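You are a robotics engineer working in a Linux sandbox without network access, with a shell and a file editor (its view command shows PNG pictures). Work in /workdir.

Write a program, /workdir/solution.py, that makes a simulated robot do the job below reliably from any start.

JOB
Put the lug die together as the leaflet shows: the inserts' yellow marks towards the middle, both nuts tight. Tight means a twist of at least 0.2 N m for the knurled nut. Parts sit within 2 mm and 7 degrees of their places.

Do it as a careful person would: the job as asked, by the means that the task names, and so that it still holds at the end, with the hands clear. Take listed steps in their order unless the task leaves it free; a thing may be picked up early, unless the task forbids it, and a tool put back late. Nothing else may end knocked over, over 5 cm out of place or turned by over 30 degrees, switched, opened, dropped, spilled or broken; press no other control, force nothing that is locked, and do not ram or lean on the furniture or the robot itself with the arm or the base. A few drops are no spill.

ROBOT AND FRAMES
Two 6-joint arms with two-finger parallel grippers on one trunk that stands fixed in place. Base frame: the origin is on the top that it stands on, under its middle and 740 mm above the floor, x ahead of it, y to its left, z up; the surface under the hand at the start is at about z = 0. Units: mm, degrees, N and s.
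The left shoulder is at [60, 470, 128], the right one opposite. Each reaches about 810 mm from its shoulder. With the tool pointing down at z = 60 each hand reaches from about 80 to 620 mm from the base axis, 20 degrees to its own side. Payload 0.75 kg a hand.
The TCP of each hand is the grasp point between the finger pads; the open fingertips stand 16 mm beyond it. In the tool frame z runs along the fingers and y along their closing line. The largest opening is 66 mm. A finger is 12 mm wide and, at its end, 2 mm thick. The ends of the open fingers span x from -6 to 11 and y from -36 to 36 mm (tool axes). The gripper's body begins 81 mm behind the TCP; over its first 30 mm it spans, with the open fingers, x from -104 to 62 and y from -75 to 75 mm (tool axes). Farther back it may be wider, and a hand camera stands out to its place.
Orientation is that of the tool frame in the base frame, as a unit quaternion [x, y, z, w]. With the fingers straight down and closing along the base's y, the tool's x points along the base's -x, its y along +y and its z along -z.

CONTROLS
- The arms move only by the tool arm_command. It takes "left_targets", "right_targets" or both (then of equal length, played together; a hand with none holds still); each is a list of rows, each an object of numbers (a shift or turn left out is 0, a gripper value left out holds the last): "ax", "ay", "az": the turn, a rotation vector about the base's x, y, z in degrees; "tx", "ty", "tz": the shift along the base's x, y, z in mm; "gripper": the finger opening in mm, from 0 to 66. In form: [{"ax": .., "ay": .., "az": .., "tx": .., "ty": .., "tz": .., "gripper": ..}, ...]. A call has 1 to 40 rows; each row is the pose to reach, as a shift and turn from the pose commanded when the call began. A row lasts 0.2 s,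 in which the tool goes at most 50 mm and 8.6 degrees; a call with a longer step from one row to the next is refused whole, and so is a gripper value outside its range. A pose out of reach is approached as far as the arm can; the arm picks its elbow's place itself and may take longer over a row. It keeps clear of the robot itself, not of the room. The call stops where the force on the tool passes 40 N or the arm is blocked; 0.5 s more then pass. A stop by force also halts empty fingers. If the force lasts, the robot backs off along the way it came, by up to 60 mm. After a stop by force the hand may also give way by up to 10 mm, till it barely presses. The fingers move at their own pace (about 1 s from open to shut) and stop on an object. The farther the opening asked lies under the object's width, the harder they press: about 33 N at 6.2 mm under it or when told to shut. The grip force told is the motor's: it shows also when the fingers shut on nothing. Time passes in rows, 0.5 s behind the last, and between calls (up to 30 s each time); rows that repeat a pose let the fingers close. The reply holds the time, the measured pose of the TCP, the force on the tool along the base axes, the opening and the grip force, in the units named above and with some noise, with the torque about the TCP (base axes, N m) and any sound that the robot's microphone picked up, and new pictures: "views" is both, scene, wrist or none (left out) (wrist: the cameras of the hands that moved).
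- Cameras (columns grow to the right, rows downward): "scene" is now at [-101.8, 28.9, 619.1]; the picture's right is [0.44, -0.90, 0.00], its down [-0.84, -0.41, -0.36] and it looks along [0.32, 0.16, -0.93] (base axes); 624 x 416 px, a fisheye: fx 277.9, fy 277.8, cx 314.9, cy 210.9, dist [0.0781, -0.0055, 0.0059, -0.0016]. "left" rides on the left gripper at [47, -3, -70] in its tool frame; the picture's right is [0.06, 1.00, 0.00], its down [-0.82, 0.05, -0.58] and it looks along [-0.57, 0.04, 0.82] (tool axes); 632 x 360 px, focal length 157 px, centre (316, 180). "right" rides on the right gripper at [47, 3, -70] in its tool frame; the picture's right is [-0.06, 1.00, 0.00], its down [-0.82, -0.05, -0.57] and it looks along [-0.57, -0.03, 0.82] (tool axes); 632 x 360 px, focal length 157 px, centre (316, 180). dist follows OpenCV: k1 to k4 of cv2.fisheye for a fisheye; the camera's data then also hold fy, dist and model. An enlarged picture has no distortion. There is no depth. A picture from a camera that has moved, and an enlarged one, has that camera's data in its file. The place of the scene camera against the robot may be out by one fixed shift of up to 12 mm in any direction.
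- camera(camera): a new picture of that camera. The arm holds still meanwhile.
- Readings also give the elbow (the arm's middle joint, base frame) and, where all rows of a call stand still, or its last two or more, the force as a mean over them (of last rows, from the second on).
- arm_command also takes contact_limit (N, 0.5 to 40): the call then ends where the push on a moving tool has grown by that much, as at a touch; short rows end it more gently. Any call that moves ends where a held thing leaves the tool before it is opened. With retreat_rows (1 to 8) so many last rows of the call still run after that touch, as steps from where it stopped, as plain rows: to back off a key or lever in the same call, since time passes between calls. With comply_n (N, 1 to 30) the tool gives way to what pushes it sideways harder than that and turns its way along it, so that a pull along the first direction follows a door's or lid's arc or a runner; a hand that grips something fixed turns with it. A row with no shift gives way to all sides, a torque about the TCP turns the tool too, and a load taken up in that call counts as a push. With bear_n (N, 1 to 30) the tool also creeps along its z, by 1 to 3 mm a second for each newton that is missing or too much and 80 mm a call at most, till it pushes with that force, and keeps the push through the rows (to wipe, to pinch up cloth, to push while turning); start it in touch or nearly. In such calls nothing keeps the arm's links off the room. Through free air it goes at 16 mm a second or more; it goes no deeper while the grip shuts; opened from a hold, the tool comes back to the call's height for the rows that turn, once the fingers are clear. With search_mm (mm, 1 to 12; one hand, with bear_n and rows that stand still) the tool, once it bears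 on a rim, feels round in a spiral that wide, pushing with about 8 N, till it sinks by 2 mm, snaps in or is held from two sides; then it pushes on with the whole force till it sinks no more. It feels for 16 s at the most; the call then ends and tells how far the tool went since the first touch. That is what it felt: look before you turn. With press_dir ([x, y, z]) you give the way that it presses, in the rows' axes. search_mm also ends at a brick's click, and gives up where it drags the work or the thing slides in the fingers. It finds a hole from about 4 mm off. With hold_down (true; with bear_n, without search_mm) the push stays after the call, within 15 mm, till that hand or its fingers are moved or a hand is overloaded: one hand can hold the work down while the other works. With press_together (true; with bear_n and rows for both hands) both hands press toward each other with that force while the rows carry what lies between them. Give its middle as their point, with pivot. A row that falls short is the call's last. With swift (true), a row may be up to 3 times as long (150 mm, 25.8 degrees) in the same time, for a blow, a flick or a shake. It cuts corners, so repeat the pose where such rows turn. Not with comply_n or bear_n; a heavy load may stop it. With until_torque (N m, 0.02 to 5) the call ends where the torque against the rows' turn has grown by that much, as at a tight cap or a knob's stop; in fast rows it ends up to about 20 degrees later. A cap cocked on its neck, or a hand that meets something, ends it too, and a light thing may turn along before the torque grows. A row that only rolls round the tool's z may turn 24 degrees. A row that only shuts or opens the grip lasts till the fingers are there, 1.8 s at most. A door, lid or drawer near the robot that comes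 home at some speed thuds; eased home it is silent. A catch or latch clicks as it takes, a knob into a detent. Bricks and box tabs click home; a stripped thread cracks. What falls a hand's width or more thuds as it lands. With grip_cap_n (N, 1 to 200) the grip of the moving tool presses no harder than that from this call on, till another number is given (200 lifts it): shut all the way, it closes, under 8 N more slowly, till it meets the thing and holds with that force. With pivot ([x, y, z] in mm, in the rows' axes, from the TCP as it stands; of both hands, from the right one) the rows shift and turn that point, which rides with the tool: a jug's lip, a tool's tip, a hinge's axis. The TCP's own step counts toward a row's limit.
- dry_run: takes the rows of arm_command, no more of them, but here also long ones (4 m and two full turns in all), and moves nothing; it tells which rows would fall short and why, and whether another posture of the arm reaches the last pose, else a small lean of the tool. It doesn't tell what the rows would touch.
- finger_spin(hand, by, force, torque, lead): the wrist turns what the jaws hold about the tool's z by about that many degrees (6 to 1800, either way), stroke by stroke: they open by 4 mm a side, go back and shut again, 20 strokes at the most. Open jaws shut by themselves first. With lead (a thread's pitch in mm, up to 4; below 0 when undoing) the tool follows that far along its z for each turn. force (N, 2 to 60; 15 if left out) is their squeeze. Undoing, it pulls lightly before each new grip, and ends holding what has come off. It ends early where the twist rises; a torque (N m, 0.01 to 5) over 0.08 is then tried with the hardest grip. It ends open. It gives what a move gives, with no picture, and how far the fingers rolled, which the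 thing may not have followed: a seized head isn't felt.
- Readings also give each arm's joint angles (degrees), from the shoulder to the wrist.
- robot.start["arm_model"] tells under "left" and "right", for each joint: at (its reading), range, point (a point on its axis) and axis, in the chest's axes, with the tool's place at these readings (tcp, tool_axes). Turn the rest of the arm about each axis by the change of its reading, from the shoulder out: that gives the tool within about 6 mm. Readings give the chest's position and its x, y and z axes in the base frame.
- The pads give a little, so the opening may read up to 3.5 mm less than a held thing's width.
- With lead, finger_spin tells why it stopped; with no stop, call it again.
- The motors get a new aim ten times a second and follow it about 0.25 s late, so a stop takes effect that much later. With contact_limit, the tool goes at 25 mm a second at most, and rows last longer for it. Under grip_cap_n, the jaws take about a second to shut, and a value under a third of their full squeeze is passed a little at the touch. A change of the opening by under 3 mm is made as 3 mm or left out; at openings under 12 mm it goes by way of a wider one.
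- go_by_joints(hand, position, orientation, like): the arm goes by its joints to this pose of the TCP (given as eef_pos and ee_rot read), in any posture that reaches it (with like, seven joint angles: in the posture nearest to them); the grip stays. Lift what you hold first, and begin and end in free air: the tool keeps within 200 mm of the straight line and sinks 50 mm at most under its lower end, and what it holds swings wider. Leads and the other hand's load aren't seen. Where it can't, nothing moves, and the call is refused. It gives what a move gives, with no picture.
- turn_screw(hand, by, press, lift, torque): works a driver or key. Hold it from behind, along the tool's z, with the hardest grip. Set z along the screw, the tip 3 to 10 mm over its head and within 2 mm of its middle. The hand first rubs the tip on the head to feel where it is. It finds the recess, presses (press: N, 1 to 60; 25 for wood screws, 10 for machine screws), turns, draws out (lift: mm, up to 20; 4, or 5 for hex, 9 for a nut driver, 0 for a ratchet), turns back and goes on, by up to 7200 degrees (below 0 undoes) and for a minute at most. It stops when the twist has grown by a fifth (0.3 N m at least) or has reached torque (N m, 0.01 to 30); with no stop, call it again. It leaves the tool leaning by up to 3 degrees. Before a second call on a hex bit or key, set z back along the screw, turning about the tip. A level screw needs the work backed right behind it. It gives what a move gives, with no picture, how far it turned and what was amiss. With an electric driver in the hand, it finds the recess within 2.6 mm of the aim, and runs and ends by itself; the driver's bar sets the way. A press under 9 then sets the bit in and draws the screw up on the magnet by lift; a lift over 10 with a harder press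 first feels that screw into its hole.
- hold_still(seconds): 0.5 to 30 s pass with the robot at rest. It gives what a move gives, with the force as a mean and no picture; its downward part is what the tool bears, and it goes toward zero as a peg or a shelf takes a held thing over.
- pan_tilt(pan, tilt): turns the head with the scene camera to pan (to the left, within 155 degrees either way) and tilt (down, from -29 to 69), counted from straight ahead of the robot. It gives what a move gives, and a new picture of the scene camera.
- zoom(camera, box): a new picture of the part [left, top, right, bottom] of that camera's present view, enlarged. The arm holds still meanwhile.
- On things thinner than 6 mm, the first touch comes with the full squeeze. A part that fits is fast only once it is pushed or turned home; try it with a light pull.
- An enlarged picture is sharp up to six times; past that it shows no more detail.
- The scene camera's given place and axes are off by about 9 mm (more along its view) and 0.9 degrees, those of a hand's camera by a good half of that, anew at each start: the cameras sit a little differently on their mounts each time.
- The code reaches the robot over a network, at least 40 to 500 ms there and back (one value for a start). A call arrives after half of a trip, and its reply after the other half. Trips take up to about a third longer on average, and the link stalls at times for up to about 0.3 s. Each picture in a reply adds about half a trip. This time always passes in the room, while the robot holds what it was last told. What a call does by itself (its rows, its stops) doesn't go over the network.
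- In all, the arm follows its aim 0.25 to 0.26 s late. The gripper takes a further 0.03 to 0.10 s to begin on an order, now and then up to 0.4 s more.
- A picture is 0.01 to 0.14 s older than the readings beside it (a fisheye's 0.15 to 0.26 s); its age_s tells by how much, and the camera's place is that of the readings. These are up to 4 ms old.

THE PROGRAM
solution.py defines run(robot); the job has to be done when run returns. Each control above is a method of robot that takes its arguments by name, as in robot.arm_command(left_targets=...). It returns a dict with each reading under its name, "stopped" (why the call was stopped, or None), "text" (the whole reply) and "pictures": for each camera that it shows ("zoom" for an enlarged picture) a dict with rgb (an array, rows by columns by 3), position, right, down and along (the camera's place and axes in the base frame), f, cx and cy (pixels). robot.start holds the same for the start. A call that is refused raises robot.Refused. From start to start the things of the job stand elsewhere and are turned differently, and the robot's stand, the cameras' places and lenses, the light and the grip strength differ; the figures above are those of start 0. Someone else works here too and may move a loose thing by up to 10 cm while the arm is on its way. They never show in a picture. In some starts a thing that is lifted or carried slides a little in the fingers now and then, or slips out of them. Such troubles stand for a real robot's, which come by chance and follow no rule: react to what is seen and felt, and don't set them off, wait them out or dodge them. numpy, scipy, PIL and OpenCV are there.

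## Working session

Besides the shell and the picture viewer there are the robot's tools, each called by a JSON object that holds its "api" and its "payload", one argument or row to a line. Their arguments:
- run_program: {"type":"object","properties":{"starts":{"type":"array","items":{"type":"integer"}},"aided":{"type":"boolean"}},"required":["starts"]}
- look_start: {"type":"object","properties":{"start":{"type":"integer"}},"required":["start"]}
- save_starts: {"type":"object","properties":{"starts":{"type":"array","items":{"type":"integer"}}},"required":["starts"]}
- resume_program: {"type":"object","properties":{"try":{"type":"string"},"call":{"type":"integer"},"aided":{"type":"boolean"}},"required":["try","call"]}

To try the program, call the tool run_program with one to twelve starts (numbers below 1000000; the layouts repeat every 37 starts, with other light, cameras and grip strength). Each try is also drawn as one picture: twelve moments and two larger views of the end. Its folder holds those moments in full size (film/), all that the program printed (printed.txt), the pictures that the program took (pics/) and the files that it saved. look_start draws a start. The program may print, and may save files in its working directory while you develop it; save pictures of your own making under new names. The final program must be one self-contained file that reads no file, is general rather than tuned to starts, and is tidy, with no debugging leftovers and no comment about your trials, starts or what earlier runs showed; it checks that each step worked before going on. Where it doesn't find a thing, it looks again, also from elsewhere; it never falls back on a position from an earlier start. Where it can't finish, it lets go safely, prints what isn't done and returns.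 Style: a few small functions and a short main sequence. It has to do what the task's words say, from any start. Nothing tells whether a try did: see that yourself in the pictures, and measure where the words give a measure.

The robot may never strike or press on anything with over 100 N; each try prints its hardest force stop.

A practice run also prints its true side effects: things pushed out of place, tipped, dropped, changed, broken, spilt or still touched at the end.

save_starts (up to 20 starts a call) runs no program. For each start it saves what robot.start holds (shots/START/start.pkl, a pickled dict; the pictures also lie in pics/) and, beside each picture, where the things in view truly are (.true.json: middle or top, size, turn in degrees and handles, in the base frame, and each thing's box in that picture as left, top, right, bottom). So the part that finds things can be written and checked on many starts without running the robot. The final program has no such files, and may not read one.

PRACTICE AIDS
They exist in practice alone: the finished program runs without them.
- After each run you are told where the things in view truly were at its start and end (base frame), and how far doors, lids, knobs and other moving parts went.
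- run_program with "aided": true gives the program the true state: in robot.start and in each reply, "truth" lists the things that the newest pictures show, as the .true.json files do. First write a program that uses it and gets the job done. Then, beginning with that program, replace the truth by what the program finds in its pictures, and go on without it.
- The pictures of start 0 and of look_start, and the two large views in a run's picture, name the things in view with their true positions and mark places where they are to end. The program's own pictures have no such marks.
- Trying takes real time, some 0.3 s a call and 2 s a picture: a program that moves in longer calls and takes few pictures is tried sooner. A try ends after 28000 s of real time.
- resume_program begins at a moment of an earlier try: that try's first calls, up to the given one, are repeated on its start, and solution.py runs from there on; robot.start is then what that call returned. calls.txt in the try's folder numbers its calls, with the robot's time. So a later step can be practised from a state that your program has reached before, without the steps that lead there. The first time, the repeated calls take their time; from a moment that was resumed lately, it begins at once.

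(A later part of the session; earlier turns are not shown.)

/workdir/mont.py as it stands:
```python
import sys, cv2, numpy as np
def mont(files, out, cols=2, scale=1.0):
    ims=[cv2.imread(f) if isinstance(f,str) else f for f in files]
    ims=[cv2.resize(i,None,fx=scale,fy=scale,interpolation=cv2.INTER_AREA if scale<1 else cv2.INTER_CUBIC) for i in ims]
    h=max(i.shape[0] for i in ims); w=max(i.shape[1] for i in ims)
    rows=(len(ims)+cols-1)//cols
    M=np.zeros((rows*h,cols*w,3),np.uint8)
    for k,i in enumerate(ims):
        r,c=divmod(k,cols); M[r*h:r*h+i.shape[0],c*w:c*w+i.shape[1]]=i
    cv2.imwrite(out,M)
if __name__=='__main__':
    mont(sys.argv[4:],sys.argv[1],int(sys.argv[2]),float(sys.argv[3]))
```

```bash
cd /workdir && cat off.py tr.py ed.py x4.py; ls runs | tail -30; ls runs/028_start0 | head -40
```

```text
import sys,time,pickle,glob,os
for f in sorted(glob.glob('/workdir/src/[a-e]_*.py')): exec(open(f).read())
from mont import mont
np.set_printoptions(precision=2,suppress=True,linewidth=200)
def mk(d):
    s=Shape(); s.__dict__.update(d); return s
def getfit(f):
    n,ff,c,pose,bl,sh,prior,sigma,reach,yaws,out,met=pickle.load(open(f,'rb'))
    v=View(dict(rgb=cv2.imread(os.path.dirname(f)+f'/{n:04d}.png')[...,::-1].copy(),f=ff,cx=c[0]+.5,cy=c[1]+.5),pose,[(mk(b),p) for b,p in bl])
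    return v,mk(sh),prior,sigma,reach,yaws,out,met,n
def draw(view, items, scale=1):
    im = cv2.resize(view.rgb[..., ::-1].copy(),None,fx=scale,fy=scale,interpolation=cv2.INTER_CUBIC)
    for k, (shape, T) in enumerate(items):
        for p in view.visible(shape, T)[1]: cv2.circle(im, tuple(np.round(((p+.5)*scale-.5) * 8).astype(int).tolist()), 4, [(255, 0, 255), (0, 255, 0)][k%2], -1, cv2.LINE_AA, 3)
    return im
class FakeRobot:
    def __init__(s,start): s.start=start
def start_of(run):
    return pickle.load(open(f'/workdir/shots/{int(run.split("start")[1])}/start.pkl','rb'))
def load_state(path):
    class Up(pickle.Unpickler):
        def persistent_load(s, p): return KINDS[p[1]] if p[0] == 'kind' else globals()[p[1]]
    cell, seats, k, start, n = Up(open(path, 'rb')).load(); cell.robot = FakeRobot(start)
    if 'fixtures' in cell.__dict__:
        f=cell.__dict__.pop('fixtures'); a=sum(len(s.points()) for s in ROBOT[1:])+len(POLE.points())+4*30; b=len(LEAFLET.points()); w=len(WALL.points())
        cell.standing=[s.points() for s in ROBOT]+[f[-2*w-b:-2*w],f[-2*w:-w],f[-w:]]
    for a in cell.arms: a.robot = cell.robot
    return cell, seats, k, n
def trace(run, a, b, side, point=(PAD,0,TIP)):
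    cell=load_state(sorted(glob.glob(f'runs/{run}/state*.pkl'))[-1])[0]; arm=cell.arms[side=='right']; T0=None
    for n,name,k,o in pickle.load(open(f'runs/{run}/log.pkl','rb')):
        if a<=n<=b and side+'_eef_pos' in o:
            arm.read(o); T=arm.tool(); T0=T if T0 is None else T0
            rows=k.get(side+'_targets',[{}]); last=np.array([rows[-1].get(x,0) for x in ('tx','ty','tz')])
            print(n,'%.1f'%o['time_s'],len(rows),last,'p',apply(T,point),'rot',between(T0,T)[3:],'F',o[side+'_wrist_force'],o[side+'_finger_gap'])
from off import *
import re
NAMES={'rail':'spacer rail','spring':'return spring','insert':'cavity insert','nut':'knurled nut'}
def truths(run):
    return {n:o['truth'] for n,name,k,o in pickle.load(open(f'runs/{run}/log.pkl','rb')) if o.get('truth')}
def things(t):
    if isinstance(t,dict): t=t.get('things',t)
    return t
def seated(run):
    T=truths(run); L=open(f'runs/{run}/dev.txt').read().split('\n'); seats=leaflet_steps(); seats+=seats[-2:]; base=None; out=[]
    for i,l in enumerate(L):
        m=re.search(r'STEP (\d+)',l)
        if m: k=int(m[1]); feels=0; aims=0
        feels_=('  feel' in l); 
        if feels_: feels+=1
        if '  hold' in l: aims+=1
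        if 'CHECK' in l:
            g=next((x for x in L[i:i+5] if 'locate_guest' in x),None)
            if not g: continue
            n=int(g[1:g.index(']')]); th=things(T.get(n,[]))
            b=[t for m in sorted(T) if m<=n for t in things(T[m]) if t['name']=='die base'][-1]
            B=at(*b['centre'][:2],0,b['yaw']); s=seats[k]; best=None
            for flip in (0,180):
                pass
            c=[(t,apply(inv(B),t['centre'])) for t in th if t['name']==NAMES.get(s.name,s.name)]
            c=[(min(norm(p[:2]-f*s.place[:2,3]) for f in BOTH),t,p) for t,p in c]
            c=[x for x in c if x[0]<14]
            out.append((k,s.name,aims,feels,[(round(d,1),t['centre'][2],t['tilt']) for d,t,p in c],g[g.index('met'):]))
    return out
if __name__=='__main__':
    for run in sys.argv[2:]:
        for r in seated(run):
            if re.search(sys.argv[1],r[1]): print(run[4:],*r)
def rep(path, old, new, count=1):
    s = open(path).read()
    assert s.count(old) >= 1, (path, old)
    assert count != 1 or s.count(old) == 1, ('many', path, old)
    open(path, 'w').write(s.replace(old, new))
def sub(path, start, end, new):
    s = open(path).read(); a = s.index(start); b = s.index(end, a + 1) if end else len(s)
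    open(path, 'w').write(s[:a] + new + s[b:])
A, B, C, D, E, Z = ['/workdir/src/' + n + '.py' for n in ('a_geometry', 'b_parts', 'c_vision', 'd_arm', 'e_job', 'z_dev')]
def experiment(R):
    cell = Cell(R); cell.survey(); part = cell.named('holder plate')[0]
    arm = min(cell.arms, key=lambda a: norm(a.stretch(part.pose @ DOWN))); cell.calibrate(arm)
    grasp = next(grasps(part))[1]
    cost, source = cell.best_turn(arm, part, part.pose, grasp, hover(part.kind), cell.obstacles(part.pose, part))
    cell.pick(arm, part, grasp, source)
    KEYS = ('tx', 'ty', 'tz', 'ax', 'ay', 'az')
    def go(tag, dq, n):
        a = arm.aim; dq = np.array(dq, float)
        rows = [between(arm.links(a)[-1], arm.links(a + dq * s)[-1]) for s in [*np.linspace(0, 1, n + 1)[1:], 1]]
        o = R.arm_command(**{arm.side + '_targets': [dict(zip(KEYS, r.tolist())) for r in rows]}); arm.read(o)
        if not o['stopped']: arm.aim = a + dq
        F = np.array(o[arm.side + '_wrist_force']); s = arm.stretch(arm.tool()); u = s / norm(s)
        P(tag, 'st %.0f z %.0f' % (norm(s), arm.tool()[2, 3]), 'F', F, 'radial %.1f' % (F @ u), 'q', arm.q[[1, 2]], 'lag', (arm.aim - arm.q)[[1, 2]], o['stopped'])
    go('still', [0] * 6, 1)
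    for _ in range(3): go('j1-', [0, -3, 0, 0, 3, 0], 4)
    for _ in range(2): go('j2+', [0, 0, 2, 0, -2, 0], 4)
    for _ in range(2): go('j2-', [0, 0, -2, 0, 2, 0], 4)
    for _ in range(3): go('both slow', [0, -1, 2, 0, -1, 0], 4)
    for _ in range(2): go('both 1.5/row', [0, -3, 6, 0, -3, 0], 4)
    for _ in range(2): go('both 3/row', [0, -6, 12, 0, -6, 0], 4)
016_start4
017_start4
018_start4
019_start4
020_start4
021_start4
022_start4
023_start4
024_start0
024_start1
024_start10
024_start12
024_start19
024_start2
024_start3
024_start5
024_start6
024_start7
024_start8
024_start9
025_start4
026_start0
026_start4
027_start4
028_start0
028_start19
028_start2
028_start5
028_start8
028_start9
calls.txt
dev.txt
film
film.png
fits
log.pkl
map0019.pkl
map0019.png
map0275.pkl
map0275.png
map1213.pkl
map1213.png
map1351.pkl
map1351.png
map1477.pkl
map1477.png
pics
printed.txt
solution.py
state00.pkl
state01.pkl
state02.pkl
state03.pkl
state04.pkl
state05.pkl
state06.pkl
state07.pkl
state08.pkl
state09.pkl
state10.pkl
state11.pkl
state12.pkl
state13.pkl
state14.pkl
state15.pkl
state16.pkl
state17.pkl
```

```bash
cd /workdir && awk '/STEP 9 /,0' runs/028_start5/dev.txt | cut -c1-220 | head -60; echo ------; awk '/STEP 9 /,/STEP 10 /' runs/028_start19/dev.txt | cut -c1-220
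```

```text
[664] ===== STEP 9 holder plate real 1235 robot 1203 sim 1020.8
[664] PICK right holder plate [404.02  12.64  76.48] lean 30 q [ 50.  38.  78.  20.  40. -42.] st 506
[668]   fit 124 locate met 0.82 n 398 f 304 [-2.44 -0.59 -1.75  0.01  0.15 -0.03]
[675]   sink 0.40 in 6 [-1.19 -0.3   0.4   0.58 -0.36  0.1 ] F [-1.8, -1.3, 1.9] gate 
[676]   grip 0 -> 53.7
[677] PUT holder plate [ 0.  0. 51.] turn 0
[678]   !! arm_command stopped in row 6 (right hand): the arm was blocked; the commanded pose is now the measured one []
[678] TROUBLE fill Trouble the right arm was stopped: stopped in row 6 (right hand): the arm was blocked; the commanded pose is now the measured one
[678] RECOVER
[679]   grip 0 -> 53.7
[681]   !! arm_command stopped in row 7 (right hand): the arm was blocked; the commanded pose is now the measured one []
[681] TROUBLE survey Trouble the right arm was stopped: stopped in row 7 (right hand): the arm was blocked; the commanded pose is now the measured one
[681] TROUBLE recover Trouble the right arm was stopped: stopped in row 7 (right hand): the arm was blocked; the commanded pose is now the measured one
[681] RECOVER
[682]   grip 0 -> 53.7
[685]   !! arm_command stopped in row 3 (right hand): the force on the tool passed its limit at 40 N (the readings are from after the stop); the commanded pose is now the measured one []
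[685] TROUBLE survey Trouble the right arm was stopped: stopped in row 3 (right hand): the force on the tool passed its limit at 40 N (the readings are from after the stop); the commanded pose is now the measured one
[685] TROUBLE recover Trouble the right arm was stopped: stopped in row 3 (right hand): the force on the tool passed its limit at 40 N (the readings are from after the stop); the commanded pose is now the measured one
[685] RECOVER
[686]   grip 0 -> 53.7
[688]   !! arm_command stopped in row 6 (right hand): the force on the tool passed its limit at 40 N (the readings are from after the stop); the commanded pose is now the measured one []
[688] TROUBLE survey Trouble the right arm was stopped: stopped in row 6 (right hand): the force on the tool passed its limit at 40 N (the readings are from after the stop); the commanded pose is now the measured one
[688] TROUBLE recover Trouble the right arm was stopped: stopped in row 6 (right hand): the force on the tool passed its limit at 40 N (the readings are from after the stop); the commanded pose is now the measured one
[688] ^^^^^^^^^^^^^
  File "solution.py", line 671, in move
    self.follow(self.straight(self.tool(), goal, self.q), touching, **row)
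    ~~~~~~~~~~~^^^^^^^^^^^^^^^^^^^^^^^^^^^^^^^^^^^^^^^^^^^^^^^^^^^^^^^^^^^
  File "solution.py", line 661, in follow
    self.send(aims[1:] + [aims[-1], last + SAG], touching, **row)
    ~~~~~~~~~^^^^^^^^^^^^^^^^^^^^^^^^^^^^^^^^^^^^^^^^^^^^^^^^^^^^
  File "solution.py", line 646, in send
    raise Trouble(f"the {self.side} arm was stopped: {reply['stopped']}")
<run_path>.Trouble: the right arm was stopped: stopped in row 6 (right hand): the force on the tool passed its limit at 40 N (the readings are from after the stop); the commanded pose is now the measured one

------
[586] ===== STEP 9 holder plate real 943 robot 908 sim 865.5
[586] PICK right holder plate [352.63   9.78  64.72] lean 15 q [ 58.  40.  72.   0.  56. -12.] st 522
[590]   fit 160 locate met 0.93 n 428 f 274 [ 1.11  1.11  2.49 -0.03 -0.07  0.24]
[598]   sink -1.13 in 7 [-0.38 -1.35 -1.13  0.19 -0.16 -0.28] F [-6.3, -9.2, 1.1] gate 
[599]   grip 0 -> 53.9
[600] PUT holder plate [ 0.  0. 51.] turn 0
[602]   !! arm_command stopped in row 3 (right hand): the force on the tool passed its limit at 40 N (the readings are from after the stop); the commanded pose is now the measured one []
[602] TROUBLE fill Trouble the right arm was stopped: stopped in row 3 (right hand): the force on the tool passed its limit at 40 N (the readings are from after the stop); the commanded pose is now the measured one
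[602] RECOVER
[603]   grip 0 -> 53.9
[605]   !! arm_command stopped in row 6 (right hand): the force on the tool passed its limit at 40 N (the readings are from after the stop); the commanded pose is now the measured one []
[605] TROUBLE survey Trouble the right arm was stopped: stopped in row 6 (right hand): the force on the tool passed its limit at 40 N (the readings are from after the stop); the commanded pose is now the measured one
[605] TROUBLE recover Trouble the right arm was stopped: stopped in row 6 (right hand): the force on the tool passed its limit at 40 N (the readings are from after the stop); the commanded pose is now the measured one
[605] RECOVER
[606]   grip 0 -> 53.9
[623] SURVEY 9 [('die', 7, -160, 88), ('pin', 202, -263, -87), ('was', 314, -226, 91), ('ins', 167, 220, 75), ('ins', 171, 97, 122), ('run', 212, 357, 115), ('nut', 172, -19, 0), ('nut', 59, -305, 0), ('spr', 257, -142, 
[623] PUT holder plate [ 0.  0. 51.] turn 0
[628]   hold 161 met 0.91 best 0.93  [ 0.36  0.14  0.09 -0.09 -0.82  0.06] gap 53.9
[629]   fit 162 locate met 0.85 n 287 f 338 [-0.26  1.07  1.11 -0.1  -0.01  0.1 ]
[652]   sink 0.03 in 22 [ 1.01  0.66  0.03  1.49 -0.09  0.22] F [3.3, -10.5, 23.6] gate 1.0@1.9 0.5@1.6 0.8@1.0 1.1@0.9 0.2@-0.4 0.4@-1.3 0.4@-1.9
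[653]   grip 64.0 -> 63.9
[654] CHECK
[655]   fit 163 locate met 0.61 n 455 f 517 [ 1.29 -1.04  0.49 -0.23 -0.08  0.02]
[655]   fit 164 locate_guest met 0.64 n 257 f 517 [-0.11  0.03  0.05  0.13 -0.22  0.04]
[655] ===== STEP 10 runner block real 1073 robot 1035 sim 958.4
```

```bash
cd /workdir && for s in 0 2 8 9 19; do echo "=== $s"; awk '/STEP 16 /,/STEP 18 /' runs/028_start$s/dev.txt | grep -v "grip" | cut -c1-200 | head -70; done
```

```text
=== 0
[1023] ===== STEP 16 washer real 2933 robot 2887 sim 1815.9
[1023] PICK right washer [ 353.82 -328.77   29.76] lean 0 q [ 24.   8. 121.   3.  54.  -1.] st 350
[1027]   fit 180 locate met 0.74 n 192 f 504 [ 1.5   0.19  0.55 -0.02  0.02 -0.15]
[1027]   fit 181 locate_guest met 0.53 n 61 f 504 [ 0.23  0.01  0.03 -0.02 -0.   -0.  ]
[1035]   sink 0.44 in 7 [ 0.14 -0.73  0.44  0.48 -0.57  0.14] F [0.2, 0.2, 4.3] gate 
[1037] PUT washer [63.  0. 65.] turn 0
[1041]   hold 182 met 0.71 best 0.84 SLID [-1.59  0.07  2.2   0.01 -1.34 -0.  ] gap 16.8
[1042]   fit 183 locate met 0.70 n 456 f 523 [-0.54  0.54  0.05  0.01  0.07 -0.28]
[1056]   sink 8.17 in 13 [ 0.11  0.14  8.17  0.86 -0.12 -0.04] F [0.2, 0.9, 2.8] gate 0.9@1.4 0.8@0.8 0.5@-0.8 0.2@-1.6 0.4@-2.2
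[1058] CHECK
[1059]   fit 184 locate met 0.64 n 479 f 548 [ 0.36 -0.17  0.01  0.03  0.09  0.04]
[1059]   fit 185 locate_guest met 0.46 n 39 f 548 [ 1.13 -0.02  0.42  0.03  0.1   0.  ]
[1059] ===== STEP 17 washer real 3008 robot 2961 sim 1875.1
[1059] PICK right washer [ 367.23 -279.05   29.61] lean 0 q [ 30.  14. 113.   3.  56.   5.] st 384
[1063]   fit 186 locate met 0.87 n 241 f 347 [-1.88  1.96  0.16 -0.01 -0.05 -1.4 ]
[1063]   fit 187 locate_guest met 0.64 n 61 f 347 [ 0.1   0.02  0.02 -0.01 -0.   -0.  ]
[1071]   sink -0.76 in 7 [-0.18 -0.32 -0.76  0.38 -0.59  0.17] F [1.6, 1.5, 3.6] gate 
[1073] PUT washer [-63.   0.  65.] turn 0
[1077]   hold 188 met 0.58 best 0.84 SLID [-1.87  0.06  2.92 -0.   -1.23 -0.  ] gap 16.8
[1078]   fit 189 locate met 0.65 n 689 f 380 [ 2.17 -0.38 -0.3   0.06 -0.17 -0.  ]
[1100]   sink 10.04 in 21 [ 0.29 -1.01 10.04 -0.05 -0.15 -0.09] F [0.5, -6.5, 24.0] gate 1.0@2.0 0.8@1.5 0.5@1.2 0.5@0.9 0.5@0.4 1.0@-1.3 1.1@-1.6 1.3@-1.8
[1101]   wiggle 1.5 False [ 0.29 -0.95 10.1   0.06 -0.38 -0.08] F [-1.3, -8.5, 19.8]
[1102]   wiggle 2.5 False [ 0.29 -0.93 10.12  0.16 -0.44 -0.07] F [-0.4, -10.5, 19.2]
[1103]   wiggle 3.5 False [ 0.38 -0.86 10.1   0.07 -0.38 -0.24] F [0.6, -4.8, 25.0]
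[1108]   hold 190 met 0.54 best 0.85 SLID [ 0.6  -0.13 -0.22  0.13 17.88 -0.01] gap 16.4
[1109]   fit 191 locate met 0.60 n 540 f 412 [ 0.38 -0.06  0.25  0.03 -0.38  0.02]
[1123]   sink 10.95 in 13 [ 0.38  0.07 10.95  0.41 -0.31  0.07] F [2.1, -3.5, 19.5] gate 0.3@0.9 0.3@0.6 0.3@-0.4
[1124]   wiggle 1.5 False [ 0.45  0.1  11.09  0.73 -0.4  -0.19] F [0.6, -3.9, 16.7]
[1125]   wiggle 2.5 False [ 0.46  0.14 11.15  0.76 -0.54 -0.37] F [-1.0, -4.7, 13.8]
[1126]   wiggle 3.5 False [ 0.45  0.14 11.05  0.77 -0.52 -0.44] F [1.4, -4.0, 16.1]
[1131]   hold 192 met 0.85 best 0.93  [-0.16  0.01  0.11  0.13  1.14 -0.  ] gap 16.4
[1132]   fit 193 locate met 0.69 n 769 f 334 [ 0.08 -0.48 -0.02  0.08 -0.48 -0.14]
[1146]   sink 11.60 in 13 [ 0.19 -0.16 11.6   0.97 -0.43  0.11] F [0.2, -6.3, 21.3] gate 0.3@1.9 0.3@0.6 0.3@-0.6 0.2@-1.3 0.3@-2.1
[1147]   wiggle 1.5 False [ 0.25 -0.06 11.59  1.37 -0.44  0.02] F [1.3, -5.2, 19.6]
[1148]   wiggle 2.5 False [ 0.24 -0.03 11.74  1.55 -0.56 -0.16] F [-0.7, -5.8, 19.5]
[1149]   wiggle 3.5 False [ 0.35 -0.02 11.66  1.4  -0.55 -0.32] F [-2.2, -7.7, 18.0]
[1154]   hold 194 met 0.85 best 0.95 SLID [-1.18  0.09  1.02  0.16  1.56 -0.  ] gap 16.4
[1155]   fit 195 locate met 0.69 n 772 f 328 [-0.14  0.08 -0.01  0.12 -0.4   0.05]
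[1165]   sink 23.52 in 9 [ 0.7   0.82 23.52  1.17 -0.61 -0.07] F [1.5, 1.1, 13.8] gate 
[1166]   wiggle 1.5 False [ 0.69  1.06 23.18  1.2  -0.74 -0.24] F [-1.4, -2.3, 9.3]
[1167]   wiggle 2.5 False [ 0.68  1.22 23.11  1.09 -0.51 -0.21] F [-1.6, -0.7, 11.3]
[1168]   wiggle 3.5 False [ 0.66  1.42 22.92  1.09 -0.48 -0.37] F [1.4, 2.4, 13.4]
[1173]   hold 196 met 0.89 best 0.97  [ 0.72 -0.08 -0.25  0.14  3.37  0.  ] gap 16.4
[1174]   fit 197 locate met 0.69 n 786 f 317 [ 0.3  -0.17  0.53  0.12 -0.45 -0.1 ]
[1191]   sink 11.98 in 16 [ 0.18 -1.01 11.98  0.33 -0.49 -0.38] F [-0.7, -12.8, 21.5] gate 0.5@2.0 0.1@1.1 0.3@1.0 0.4@0.9 0.5@0.7 0.6@-0.3 0.6@-0.5 0.6@-0.8
[1192]   wiggle 1.5 False [ 0.18 -0.9  11.99  0.42 -0.56 -0.39] F [0.1, -13.9, 20.9]
[1193]   wiggle 2.5 False [ 0.24 -0.76 12.09  0.78 -0.48 -0.15] F [-1.2, -14.1, 19.8]
[1194]   wiggle 3.5 False [ 0.32 -0.76 11.99  0.7  -0.35 -0.44] F [-1.7, -14.9, 21.8]
[1195] TROUBLE fill Trouble the washer does not go in
[1195] RECOVER
[1213] SURVEY 5 [('die', 222, -62, 106), ('pin', 230, -264, -92), ('was', 355, -308, 74), ('nut', 404, 179, 0), ('nut', 496, -318, 0)]
[1213] PUT washer [-63.   0.  65.] turn 0
[1217]   hold 198 met 0.53 best 0.57  [ 0.93 -0.    0.3   0.02 -0.35 -0.  ] gap 16.0
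[1218]   fit 199 locate met 0.72 n 547 f 347 [ 0.84  0.07  0.47  0.2  -0.46 -0.06]
[1233]   sink 12.19 in 14 [ 0.37  0.07 12.19  1.35 -0.35 -0.21] F [-0.4, -8.0, 25.4] gate 0.7@1.0 0.5@0.7 0.6@-0.1 0.7@-0.3 0.2@-1.5 0.2@-2.1
[1234]   wiggle 1.5 False [ 0.36  0.19 12.23  1.54 -0.46 -0.31] F [-4.7, -9.8, 21.7]
[1235]   wiggle 2.5 False [ 0.35  0.3  12.26  1.62 -0.52 -0.41] F [-5.1, -11.4, 19.9]
[1236]   wiggle 3.5 False [ 0.45  0.28 12.22  1.44 -0.38 -0.38] F [-1.0, -8.5, 22.8]
[1241]   hold 200 met 0.49 best 0.55  [ 0.04  0.07  0.07  0.02 -0.55  0.  ] gap 16.0
[1242]   fit 201 locate met 0.71 n 751 f 316 [ 0.11 -0.07  0.28  0.24 -0.4   0.02]
[1256]   sink 12.42 in 13 [ 0.02  0.15 12.42  1.   -0.58 -0.18] F [-4.8, -11.9, 19.8] gate 0.6@1.6 0.4@0.2 0.0@-1.1 0.2@-1.6
[1257]   wiggle 1.5 False [ 0.1   0.23 12.38  1.07 -0.48 -0.24] F [-4.6, -13.8, 24.0]
[1258]   wiggle 2.5 False [ 0.29  0.34 12.39  1.06 -0.43 -0.49] F [-4.2, -10.1, 20.9]
[1259]   wiggle 3.5 False [ 0.28  0.36 12.43  1.25 -0.55 -0.59] F [-4.1, -12.9, 22.0]
[1264]   hold 202 met 0.58 best 0.58  [-0.11 -0.04  0.08  0.02 -0.31 -0.  ] gap 16.0
[1265]   fit 203 locate met 0.68 n 765 f 320 [ 0.07 -0.11  0.29  0.26 -0.31  0.14]
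[1279]   sink 12.41 in 13 [ 0.29  0.34 12.41  1.   -0.44 -0.3 ] F [-1.0, -11.9, 28.0] gate 0.4@1.6 0.4@0.5 0.5@0.3 0.1@-2.0
[1280]   wiggle 1.5 False [ 0.37  0.44 12.4   1.24 -0.49 -0.32] F [-1.8, -8.1, 22.6]
[1281]   wiggle 2.5 False [ 0.48  0.47 12.46  1.26 -0.65 -0.35] F [-3.7, -8.4, 18.9]
[1282]   wiggle 3.5 False [ 0.48  0.57 12.45  1.18 -0.55 -0.49] F [-3.0, -11.7, 22.7]
=== 2
[849] ===== STEP 16 washer real 1412 robot 1367 sim 1164.2
[849] PICK right washer [ 328.56 -187.46  100.1 ] lean 15 q [ 41.  12. 117.  18.  42. -70.] st 363
[853]   fit 163 locate met 0.78 n 237 f 353 [ 1.04 -0.75  1.07  0.03  0.01 -0.08]
[853]   fit 164 locate_guest met 0.64 n 61 f 353 [-0.08  0.    0.01  0.01 -0.03 -0.  ]
[861]   sink -1.68 in 7 [-0.37 -0.72 -1.68  0.17 -0.37  0.04] F [0.4, 1.1, 2.9] gate 
[863] PUT washer [63.  0. 65.] turn 0
[867]   hold 165 met 0.95 best 1.00  [-0.55 -0.21  0.7   0.   -1.45 -0.  ] gap 16.8
[868]   fit 166 locate met 0.60 n 438 f 471 [ 0.29  0.26 -0.19 -0.11  0.02  0.15]
[882]   sink 8.90 in 13 [ 0.3  -0.37  8.9   0.34 -0.29  0.02] F [-0.5, -2.8, 10.6] gate 0.6@0.2 0.8@-1.1 0.8@-1.3 0.4@-1.8
[884] CHECK
[885]   fit 167 locate met 0.57 n 457 f 474 [-0.31 -0.37 -0.24 -0.22 -0.04 -0.03]
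[885]   fit 168 locate_guest met 0.55 n 47 f 474 [ 0.02 -0.13  0.19  0.03 -0.01 -0.  ]
[885] ===== STEP 17 washer real 1493 robot 1446 sim 1209.8
[885] PICK right washer [ 325.09 -236.3    40.03] lean 0 q [ 42.  11. 118.  -0.  50.   4.] st 360
[889]   fit 169 locate met 0.79 n 190 f 471 [-0.61  0.58  1.02 -0.03 -0.02  0.55]
[889]   fit 170 locate_guest met 0.45 n 61 f 471 [-0.1  -0.23  0.02 -0.01 -0.02 -0.  ]
[897]   sink -0.19 in 7 [-0.72 -0.81 -0.19  0.37 -0.42  0.23] F [0.5, 1.5, 4.7] gate 
[899] PUT washer [-63.   0.  65.] turn 0
[903]   hold 171 met 0.81 best 0.88  [-1.25 -0.22  0.59  0.   -1.53 -0.  ] gap 16.4
[904]   fit 172 locate met 0.75 n 706 f 360 [ 0.64  0.04 -0.36 -0.12  0.38  0.03]
[918]   sink 8.80 in 13 [-0.29 -0.3   8.8   0.89 -0.16 -0.14] F [0.3, 1.4, 4.3] gate 0.2@1.6 0.3@-0.3 0.2@-1.4 0.3@-1.6 0.3@-1.9
[920] CHECK
[921]   fit 173 locate met 0.72 n 742 f 397 [-0.11  0.09 -0.42 -0.14  0.3   0.01]
[921]   fit 174 locate_guest met 0.57 n 46 f 397 [ 0.12 -0.21  0.13 -0.01 -0.02 -0.  ]
[921] ===== STEP 18 nut real 1567 robot 1519 sim 1255.0
=== 8
[1071] ===== STEP 16 washer real 2386 robot 2328 sim 1682.8
[1071] PICK right washer [ 229.73 -215.8    52.15] lean 0 q [ 58.   2. 129.   2.  45.   3.] st 314
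[1075]   fit 227 locate met 0.67 n 218 f 648 [-0.41 -0.9   1.88 -0.13  0.17  0.03]
[1075]   fit 228 locate_guest met 0.53 n 61 f 648 [-0.14 -0.11  0.04 -0.04 -0.03 -0.  ]
[1083]   sink -0.37 in 7 [-1.05  0.37 -0.37  0.55 -0.28 -0.08] F [-0.6, 0.4, 4.3] gate 
[1085] PUT washer [63.  0. 65.] turn 0
[1089]   hold 229 met 0.88 best 0.92  [-0.36 -0.02  0.33 -0.   -0.93 -0.  ] gap 16.6
[1090]   fit 230 locate met 0.68 n 607 f 496 [-0.67  0.4  -0.68 -0.27  0.09  0.1 ]
[1100]   sink 18.91 in 9 [ 0.04 -0.58 18.91  0.36 -0.   -0.12] F [-0.3, 2.8, 1.8] gate 0.3@1.7 0.4@-1.3 0.4@-1.7 0.5@-1.7 0.6@-1.9 0.6@-2.1
[1101]   wiggle 1.5 False [ 0.61 -0.75 17.66  0.51  0.04  0.22] F [-0.7, -6.1, -0.8]
[1102]   wiggle 2.5 False [ 0.39  0.38 18.81  0.68  0.04  0.05] F [1.1, 3.9, 2.3]
[1103]   wiggle 3.5 False [ 0.15  0.34 18.14  0.5   0.19  0.05] F [0.3, 5.1, 2.0]
[1108]   hold 231 met 0.91 best 0.92  [-0.12  0.    0.26 -0.   -0.66 -0.  ] gap 16.6
[1109]   fit 232 locate met 0.68 n 599 f 491 [ 0.22  0.03 -0.77 -0.29  0.12 -0.19]
[1121]   sink 18.08 in 11 [ 0.06  0.11 18.08  0.4   0.02 -0.04] F [0.8, -7.0, 3.7] gate 1.1@1.6 0.8@1.4 0.3@0.3 0.2@0.2
[1122]   wiggle 1.5 True [ 0.45  0.14 14.38  0.08 -0.02 -0.11] F [0.9, -12.8, -0.3]
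[1125]   sink 8.73 in 3 [-0.13  1.12  8.73  0.56  0.05 -0.05] F [1.6, 2.2, 5.1] gate 
[1127] CHECK
[1128]   fit 233 locate met 0.70 n 573 f 511 [ 0.05  0.14 -0.45 -0.19  0.09 -0.09]
[1128]   fit 234 locate_guest met 0.43 n 42 f 511 [ 0.8  -0.01  0.37  0.02  0.06 -0.  ]
[1128] ===== STEP 17 washer real 2583 robot 2523 sim 1772.3
[1128] PICK right washer [ 211.85 -169.54   67.18] lean 0 q [ 65.   8. 122.   2.  46.  -5.] st 345
[1132]   fit 235 locate met 0.84 n 244 f 382 [-0.57  1.61  0.94 -0.09 -0.03 -1.78]
[1132]   fit 236 locate_guest met 0.66 n 61 f 382 [-0.07 -0.12  0.02 -0.01 -0.02 -0.  ]
[1140]   sink -0.76 in 7 [ 0.09 -0.05 -0.76  0.76 -0.46 -0.02] F [-0.1, 1.6, 4.9] gate 
[1142] PUT washer [-63.   0.  65.] turn 0
[1146]   hold 237 met 0.75 best 0.86  [-0.84 -0.04  0.45 -0.01 -1.19 -0.  ] gap 16.6
[1147]   fit 238 locate met 0.68 n 695 f 398 [ 1.02 -0.85 -0.54 -0.08  0.29  0.59]
[1159]   sink 8.18 in 11 [ 0.2  -0.16  8.18  0.56 -0.06  0.17] F [-1.2, 0.4, 5.6] gate 0.7@1.4 0.2@0.3 0.0@-0.6
[1161] CHECK
[1162]   fit 239 locate met 0.73 n 731 f 431 [ 0.02 -0.01 -0.78 -0.12  0.23 -0.12]
[1162]   fit 240 locate_guest met 0.54 n 47 f 431 [ 0.1   0.13  0.16  0.01 -0.04 -0.  ]
[1162] ===== STEP 18 nut real 2664 robot 2602 sim 1818.8
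=== 9
[889] ===== STEP 16 washer real 1781 robot 1744 sim 1402.9
[889] PICK right washer [ 344.04 -302.11   27.05] lean -15 q [ 29.  18. 108.   2.  70.  -2.] st 402
[893]   fit 140 locate met 0.77 n 140 f 548 [ 1.04 -4.37  1.5  -0.1  -0.01 -0.29]
[893]   fit 141 locate_guest met 0.55 n 61 f 548 [ 0.02  0.2   0.01 -0.01  0.   -0.  ]
[901]   sink -0.05 in 7 [-0.02  0.75 -0.05  0.11 -0.73 -0.15] F [1.8, 2.0, 3.5] gate 
[903] PUT washer [63.  0. 65.] turn 180
[907]   hold 142 met 0.58 best 0.82 SLID [-0.21 -0.1   3.12 -0.   -4.83 -0.  ] gap 16.7
[908]   fit 143 locate met 0.62 n 478 f 372 [-0.74  1.09  1.55 -0.17  0.2  -0.02]
[926]   sink 8.69 in 17 [-0.16  0.07  8.69  0.69 -0.28 -0.21] F [2.5, 2.6, 2.6] gate 0.3@0.8 0.2@0.5 0.2@-0.7 0.3@-1.2 0.3@-1.6 0.3@-1.9
[928] CHECK
[929]   fit 144 locate met 0.57 n 685 f 382 [-0.56  0.21  0.53 -0.23  0.28 -0.27]
[929]   fit 145 locate_guest met 0.53 n 44 f 382 [ 0.21  0.88  0.23 -0.02  0.02 -0.  ]
[929] ===== STEP 17 washer real 1900 robot 1861 sim 1461.3
[929] PICK right washer [ 351.15 -251.37   26.76] lean 0 q [ 36.  14. 113.   1.  54.   5.] st 383
[934]   fit 146 locate met 0.80 n 236 f 384 [-0.79  2.44  1.89 -0.1  -0.01 -1.2 ]
[934]   fit 147 locate_guest met 0.56 n 61 f 384 [ 0.08 -0.03  0.02 -0.02 -0.   -0.  ]
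[942]   sink -0.77 in 7 [-0.58 -0.17 -0.77  0.4  -0.56  0.14] F [0.8, -0.8, 3.7] gate 
[944] PUT washer [-63.   0.  65.] turn 0
[948]   hold 148 met 0.67 best 0.85 SLID [-1.18 -0.22  1.81  0.   -2.62 -0.  ] gap 16.8
[949]   fit 149 locate met 0.74 n 695 f 347 [ 1.1  -1.84  0.47 -0.31 -0.61  0.24]
[962]   sink 8.97 in 12 [ 0.43  0.27  8.97  0.94 -0.29 -0.19] F [0.2, 2.2, 3.7] gate 0.4@2.2 0.6@0.6 0.4@-1.2 0.4@-1.5
[964] CHECK
[965]   fit 150 locate met 0.75 n 753 f 382 [ 0.09 -0.21  0.53 -0.32 -0.5  -0.08]
[965]   fit 151 locate_guest met 0.57 n 40 f 382 [ 0.75 -0.03  0.27  0.04  0.   -0.  ]
[965] ===== STEP 18 nut real 1993 robot 1953 sim 1514.0
=== 19
[968] ===== STEP 16 washer real 1682 robot 1634 sim 1432.5
[968] PICK right washer [ 312.96 -201.18   46.28] lean 0 q [ 46.  16. 111.  -2.  56.  -4.] st 392
[972]   fit 206 locate met 0.61 n 277 f 402 [ 1.97 -0.53  2.65 -0.2   0.07 -0.04]
[972]   fit 207 locate_guest met 0.60 n 61 f 402 [ 0.04 -0.05  0.02 -0.02 -0.01 -0.  ]
[979]   sink 0.05 in 6 [-0.34 -0.65  0.05  0.31 -0.31  0.03] F [-0.5, -1.3, 2.8] gate 
[981] PUT washer [63.  0. 65.] turn -15
[985]   hold 208 met 0.72 best 0.88 SLID [-1.43  0.56  2.42 -0.01 -1.69 -0.  ] gap 16.7
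[986]   fit 209 locate met 0.75 n 519 f 551 [ 0.25 -0.27  0.17 -0.2  -0.07 -0.12]
[1004]   sink 8.25 in 17 [ 0.11  0.39  8.25  0.73  0.05 -0.09] F [3.1, -2.0, 20.1] gate 0.2@1.8 0.2@1.0 0.2@0.7 0.4@0.3 0.5@-0.5 0.4@-0.7 0.6@-1.1
[1006] CHECK
[1007]   fit 210 locate met 0.66 n 561 f 548 [-0.45 -0.04  0.68  0.09 -0.03  0.38]
[1007]   fit 211 locate_guest met 0.33 n 46 f 548 [-0.45  0.16 -0.21 -0.02 -0.03  0.  ]
[1007] ===== STEP 17 washer real 1810 robot 1761 sim 1481.7
[1007] PICK right washer [ 314.55 -249.19   31.24] lean 0 q [ 41.  11. 118.  -2.  54.   5.] st 361
[1011]   fit 212 locate met 0.80 n 206 f 605 [-0.34 -0.09  2.33  0.03 -0.09  0.48]
[1011]   fit 213 locate_guest met 0.47 n 61 f 605 [-0.08 -0.23  0.03  0.   -0.01 -0.  ]
[1018]   sink -0.02 in 6 [-0.65  0.25 -0.02  0.24 -0.74  0.07] F [0.6, 1.6, 3.3] gate 
[1020] PUT washer [-63.   0.  65.] turn 0
[1024]   hold 214 met 0.60 best 0.87 SLID [-1.61  0.47  2.35 -0.02 -1.94 -0.  ] gap 16.4
[1025]   fit 215 locate met 0.84 n 394 f 453 [-0.47 -0.23 -0.29 -0.08  0.27 -0.31]
[1042]   sink 9.09 in 16 [-0.1   0.7   9.09  0.68  0.01 -0.04] F [2.9, -2.7, 15.9] gate 0.3@1.0 0.2@0.8 0.5@-0.2 0.1@-1.8
[1044] CHECK
[1045]   fit 216 locate met 0.74 n 705 f 425 [-0.19 -0.21  0.5  -0.05  0.03 -0.37]
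[1045]   fit 217 locate_guest met 0.31 n 48 f 425 [-0.14  0.04 -0.09 -0.   -0.01  0.  ]
[1045] ===== STEP 18 nut real 1933 robot 1883 sim 1534.0
```

```bash
cd /workdir && ls runs/028_start0/fits | grep -E "^(102[0-9]|104[0-9]|105[0-9]|106[0-9]|107[0-9]|110[0-9])" ; cat mont.py; python3 - <<'E'
import cv2,glob,numpy as np
fs=['runs/028_start0/fits/1027.png','runs/028_start0/fits/1041.png','runs/028_start0/fits/1063.png','runs/028_start0/fits/1077.png','runs/028_start0/fits/1108.png','runs/028_start2/fits/0867.png']
ims=[cv2.imread(f) for f in fs]
print([i.shape for i in ims])
cv2.imwrite('v/a.png',np.vstack([np.hstack(ims[i:i+2]) for i in (0,2,4)]))
E
```

```text
1023.png
1023_178_locate.jpg
1023_178_locate.pkl
1023_179_locate_guest.jpg
1023_179_locate_guest.pkl
1027.png
1027_180_locate.jpg
1027_180_locate.pkl
1027_181_locate_guest.jpg
1027_181_locate_guest.pkl
1041.png
1041_182_hold.jpg
1041_182_hold.pkl
1042.png
1042_183_locate.jpg
1042_183_locate.pkl
1059.png
1059_184_locate.jpg
1059_184_locate.pkl
1059_185_locate_guest.jpg
1059_185_locate_guest.pkl
1063.png
1063_186_locate.jpg
1063_186_locate.pkl
1063_187_locate_guest.jpg
1063_187_locate_guest.pkl
1077.png
1077_188_hold.jpg
1077_188_hold.pkl
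1078.png
1078_189_locate.jpg
1078_189_locate.pkl
1108.png
1108_190_hold.jpg
1108_190_hold.pkl
1109.png
1109_191_locate.jpg
1109_191_locate.pkl
import sys, cv2, numpy as np
def mont(files, out, cols=2, scale=1.0):
    ims=[cv2.imread(f) if isinstance(f,str) else f for f in files]
    ims=[cv2.resize(i,None,fx=scale,fy=scale,interpolation=cv2.INTER_AREA if scale<1 else cv2.INTER_CUBIC) for i in ims]
    h=max(i.shape[0] for i in ims); w=max(i.shape[1] for i in ims)
    rows=(len(ims)+cols-1)//cols
    M=np.zeros((rows*h,cols*w,3),np.uint8)
    for k,i in enumerate(ims):
        r,c=divmod(k,cols); M[r*h:r*h+i.shape[0],c*w:c*w+i.shape[1]]=i
    cv2.imwrite(out,M)
if __name__=='__main__':
    mont(sys.argv[4:],sys.argv[1],int(sys.argv[2]),float(sys.argv[3]))
[(360, 632, 3), (360, 632, 3), (360, 632, 3), (360, 632, 3), (360, 632, 3), (360, 632, 3)]
```

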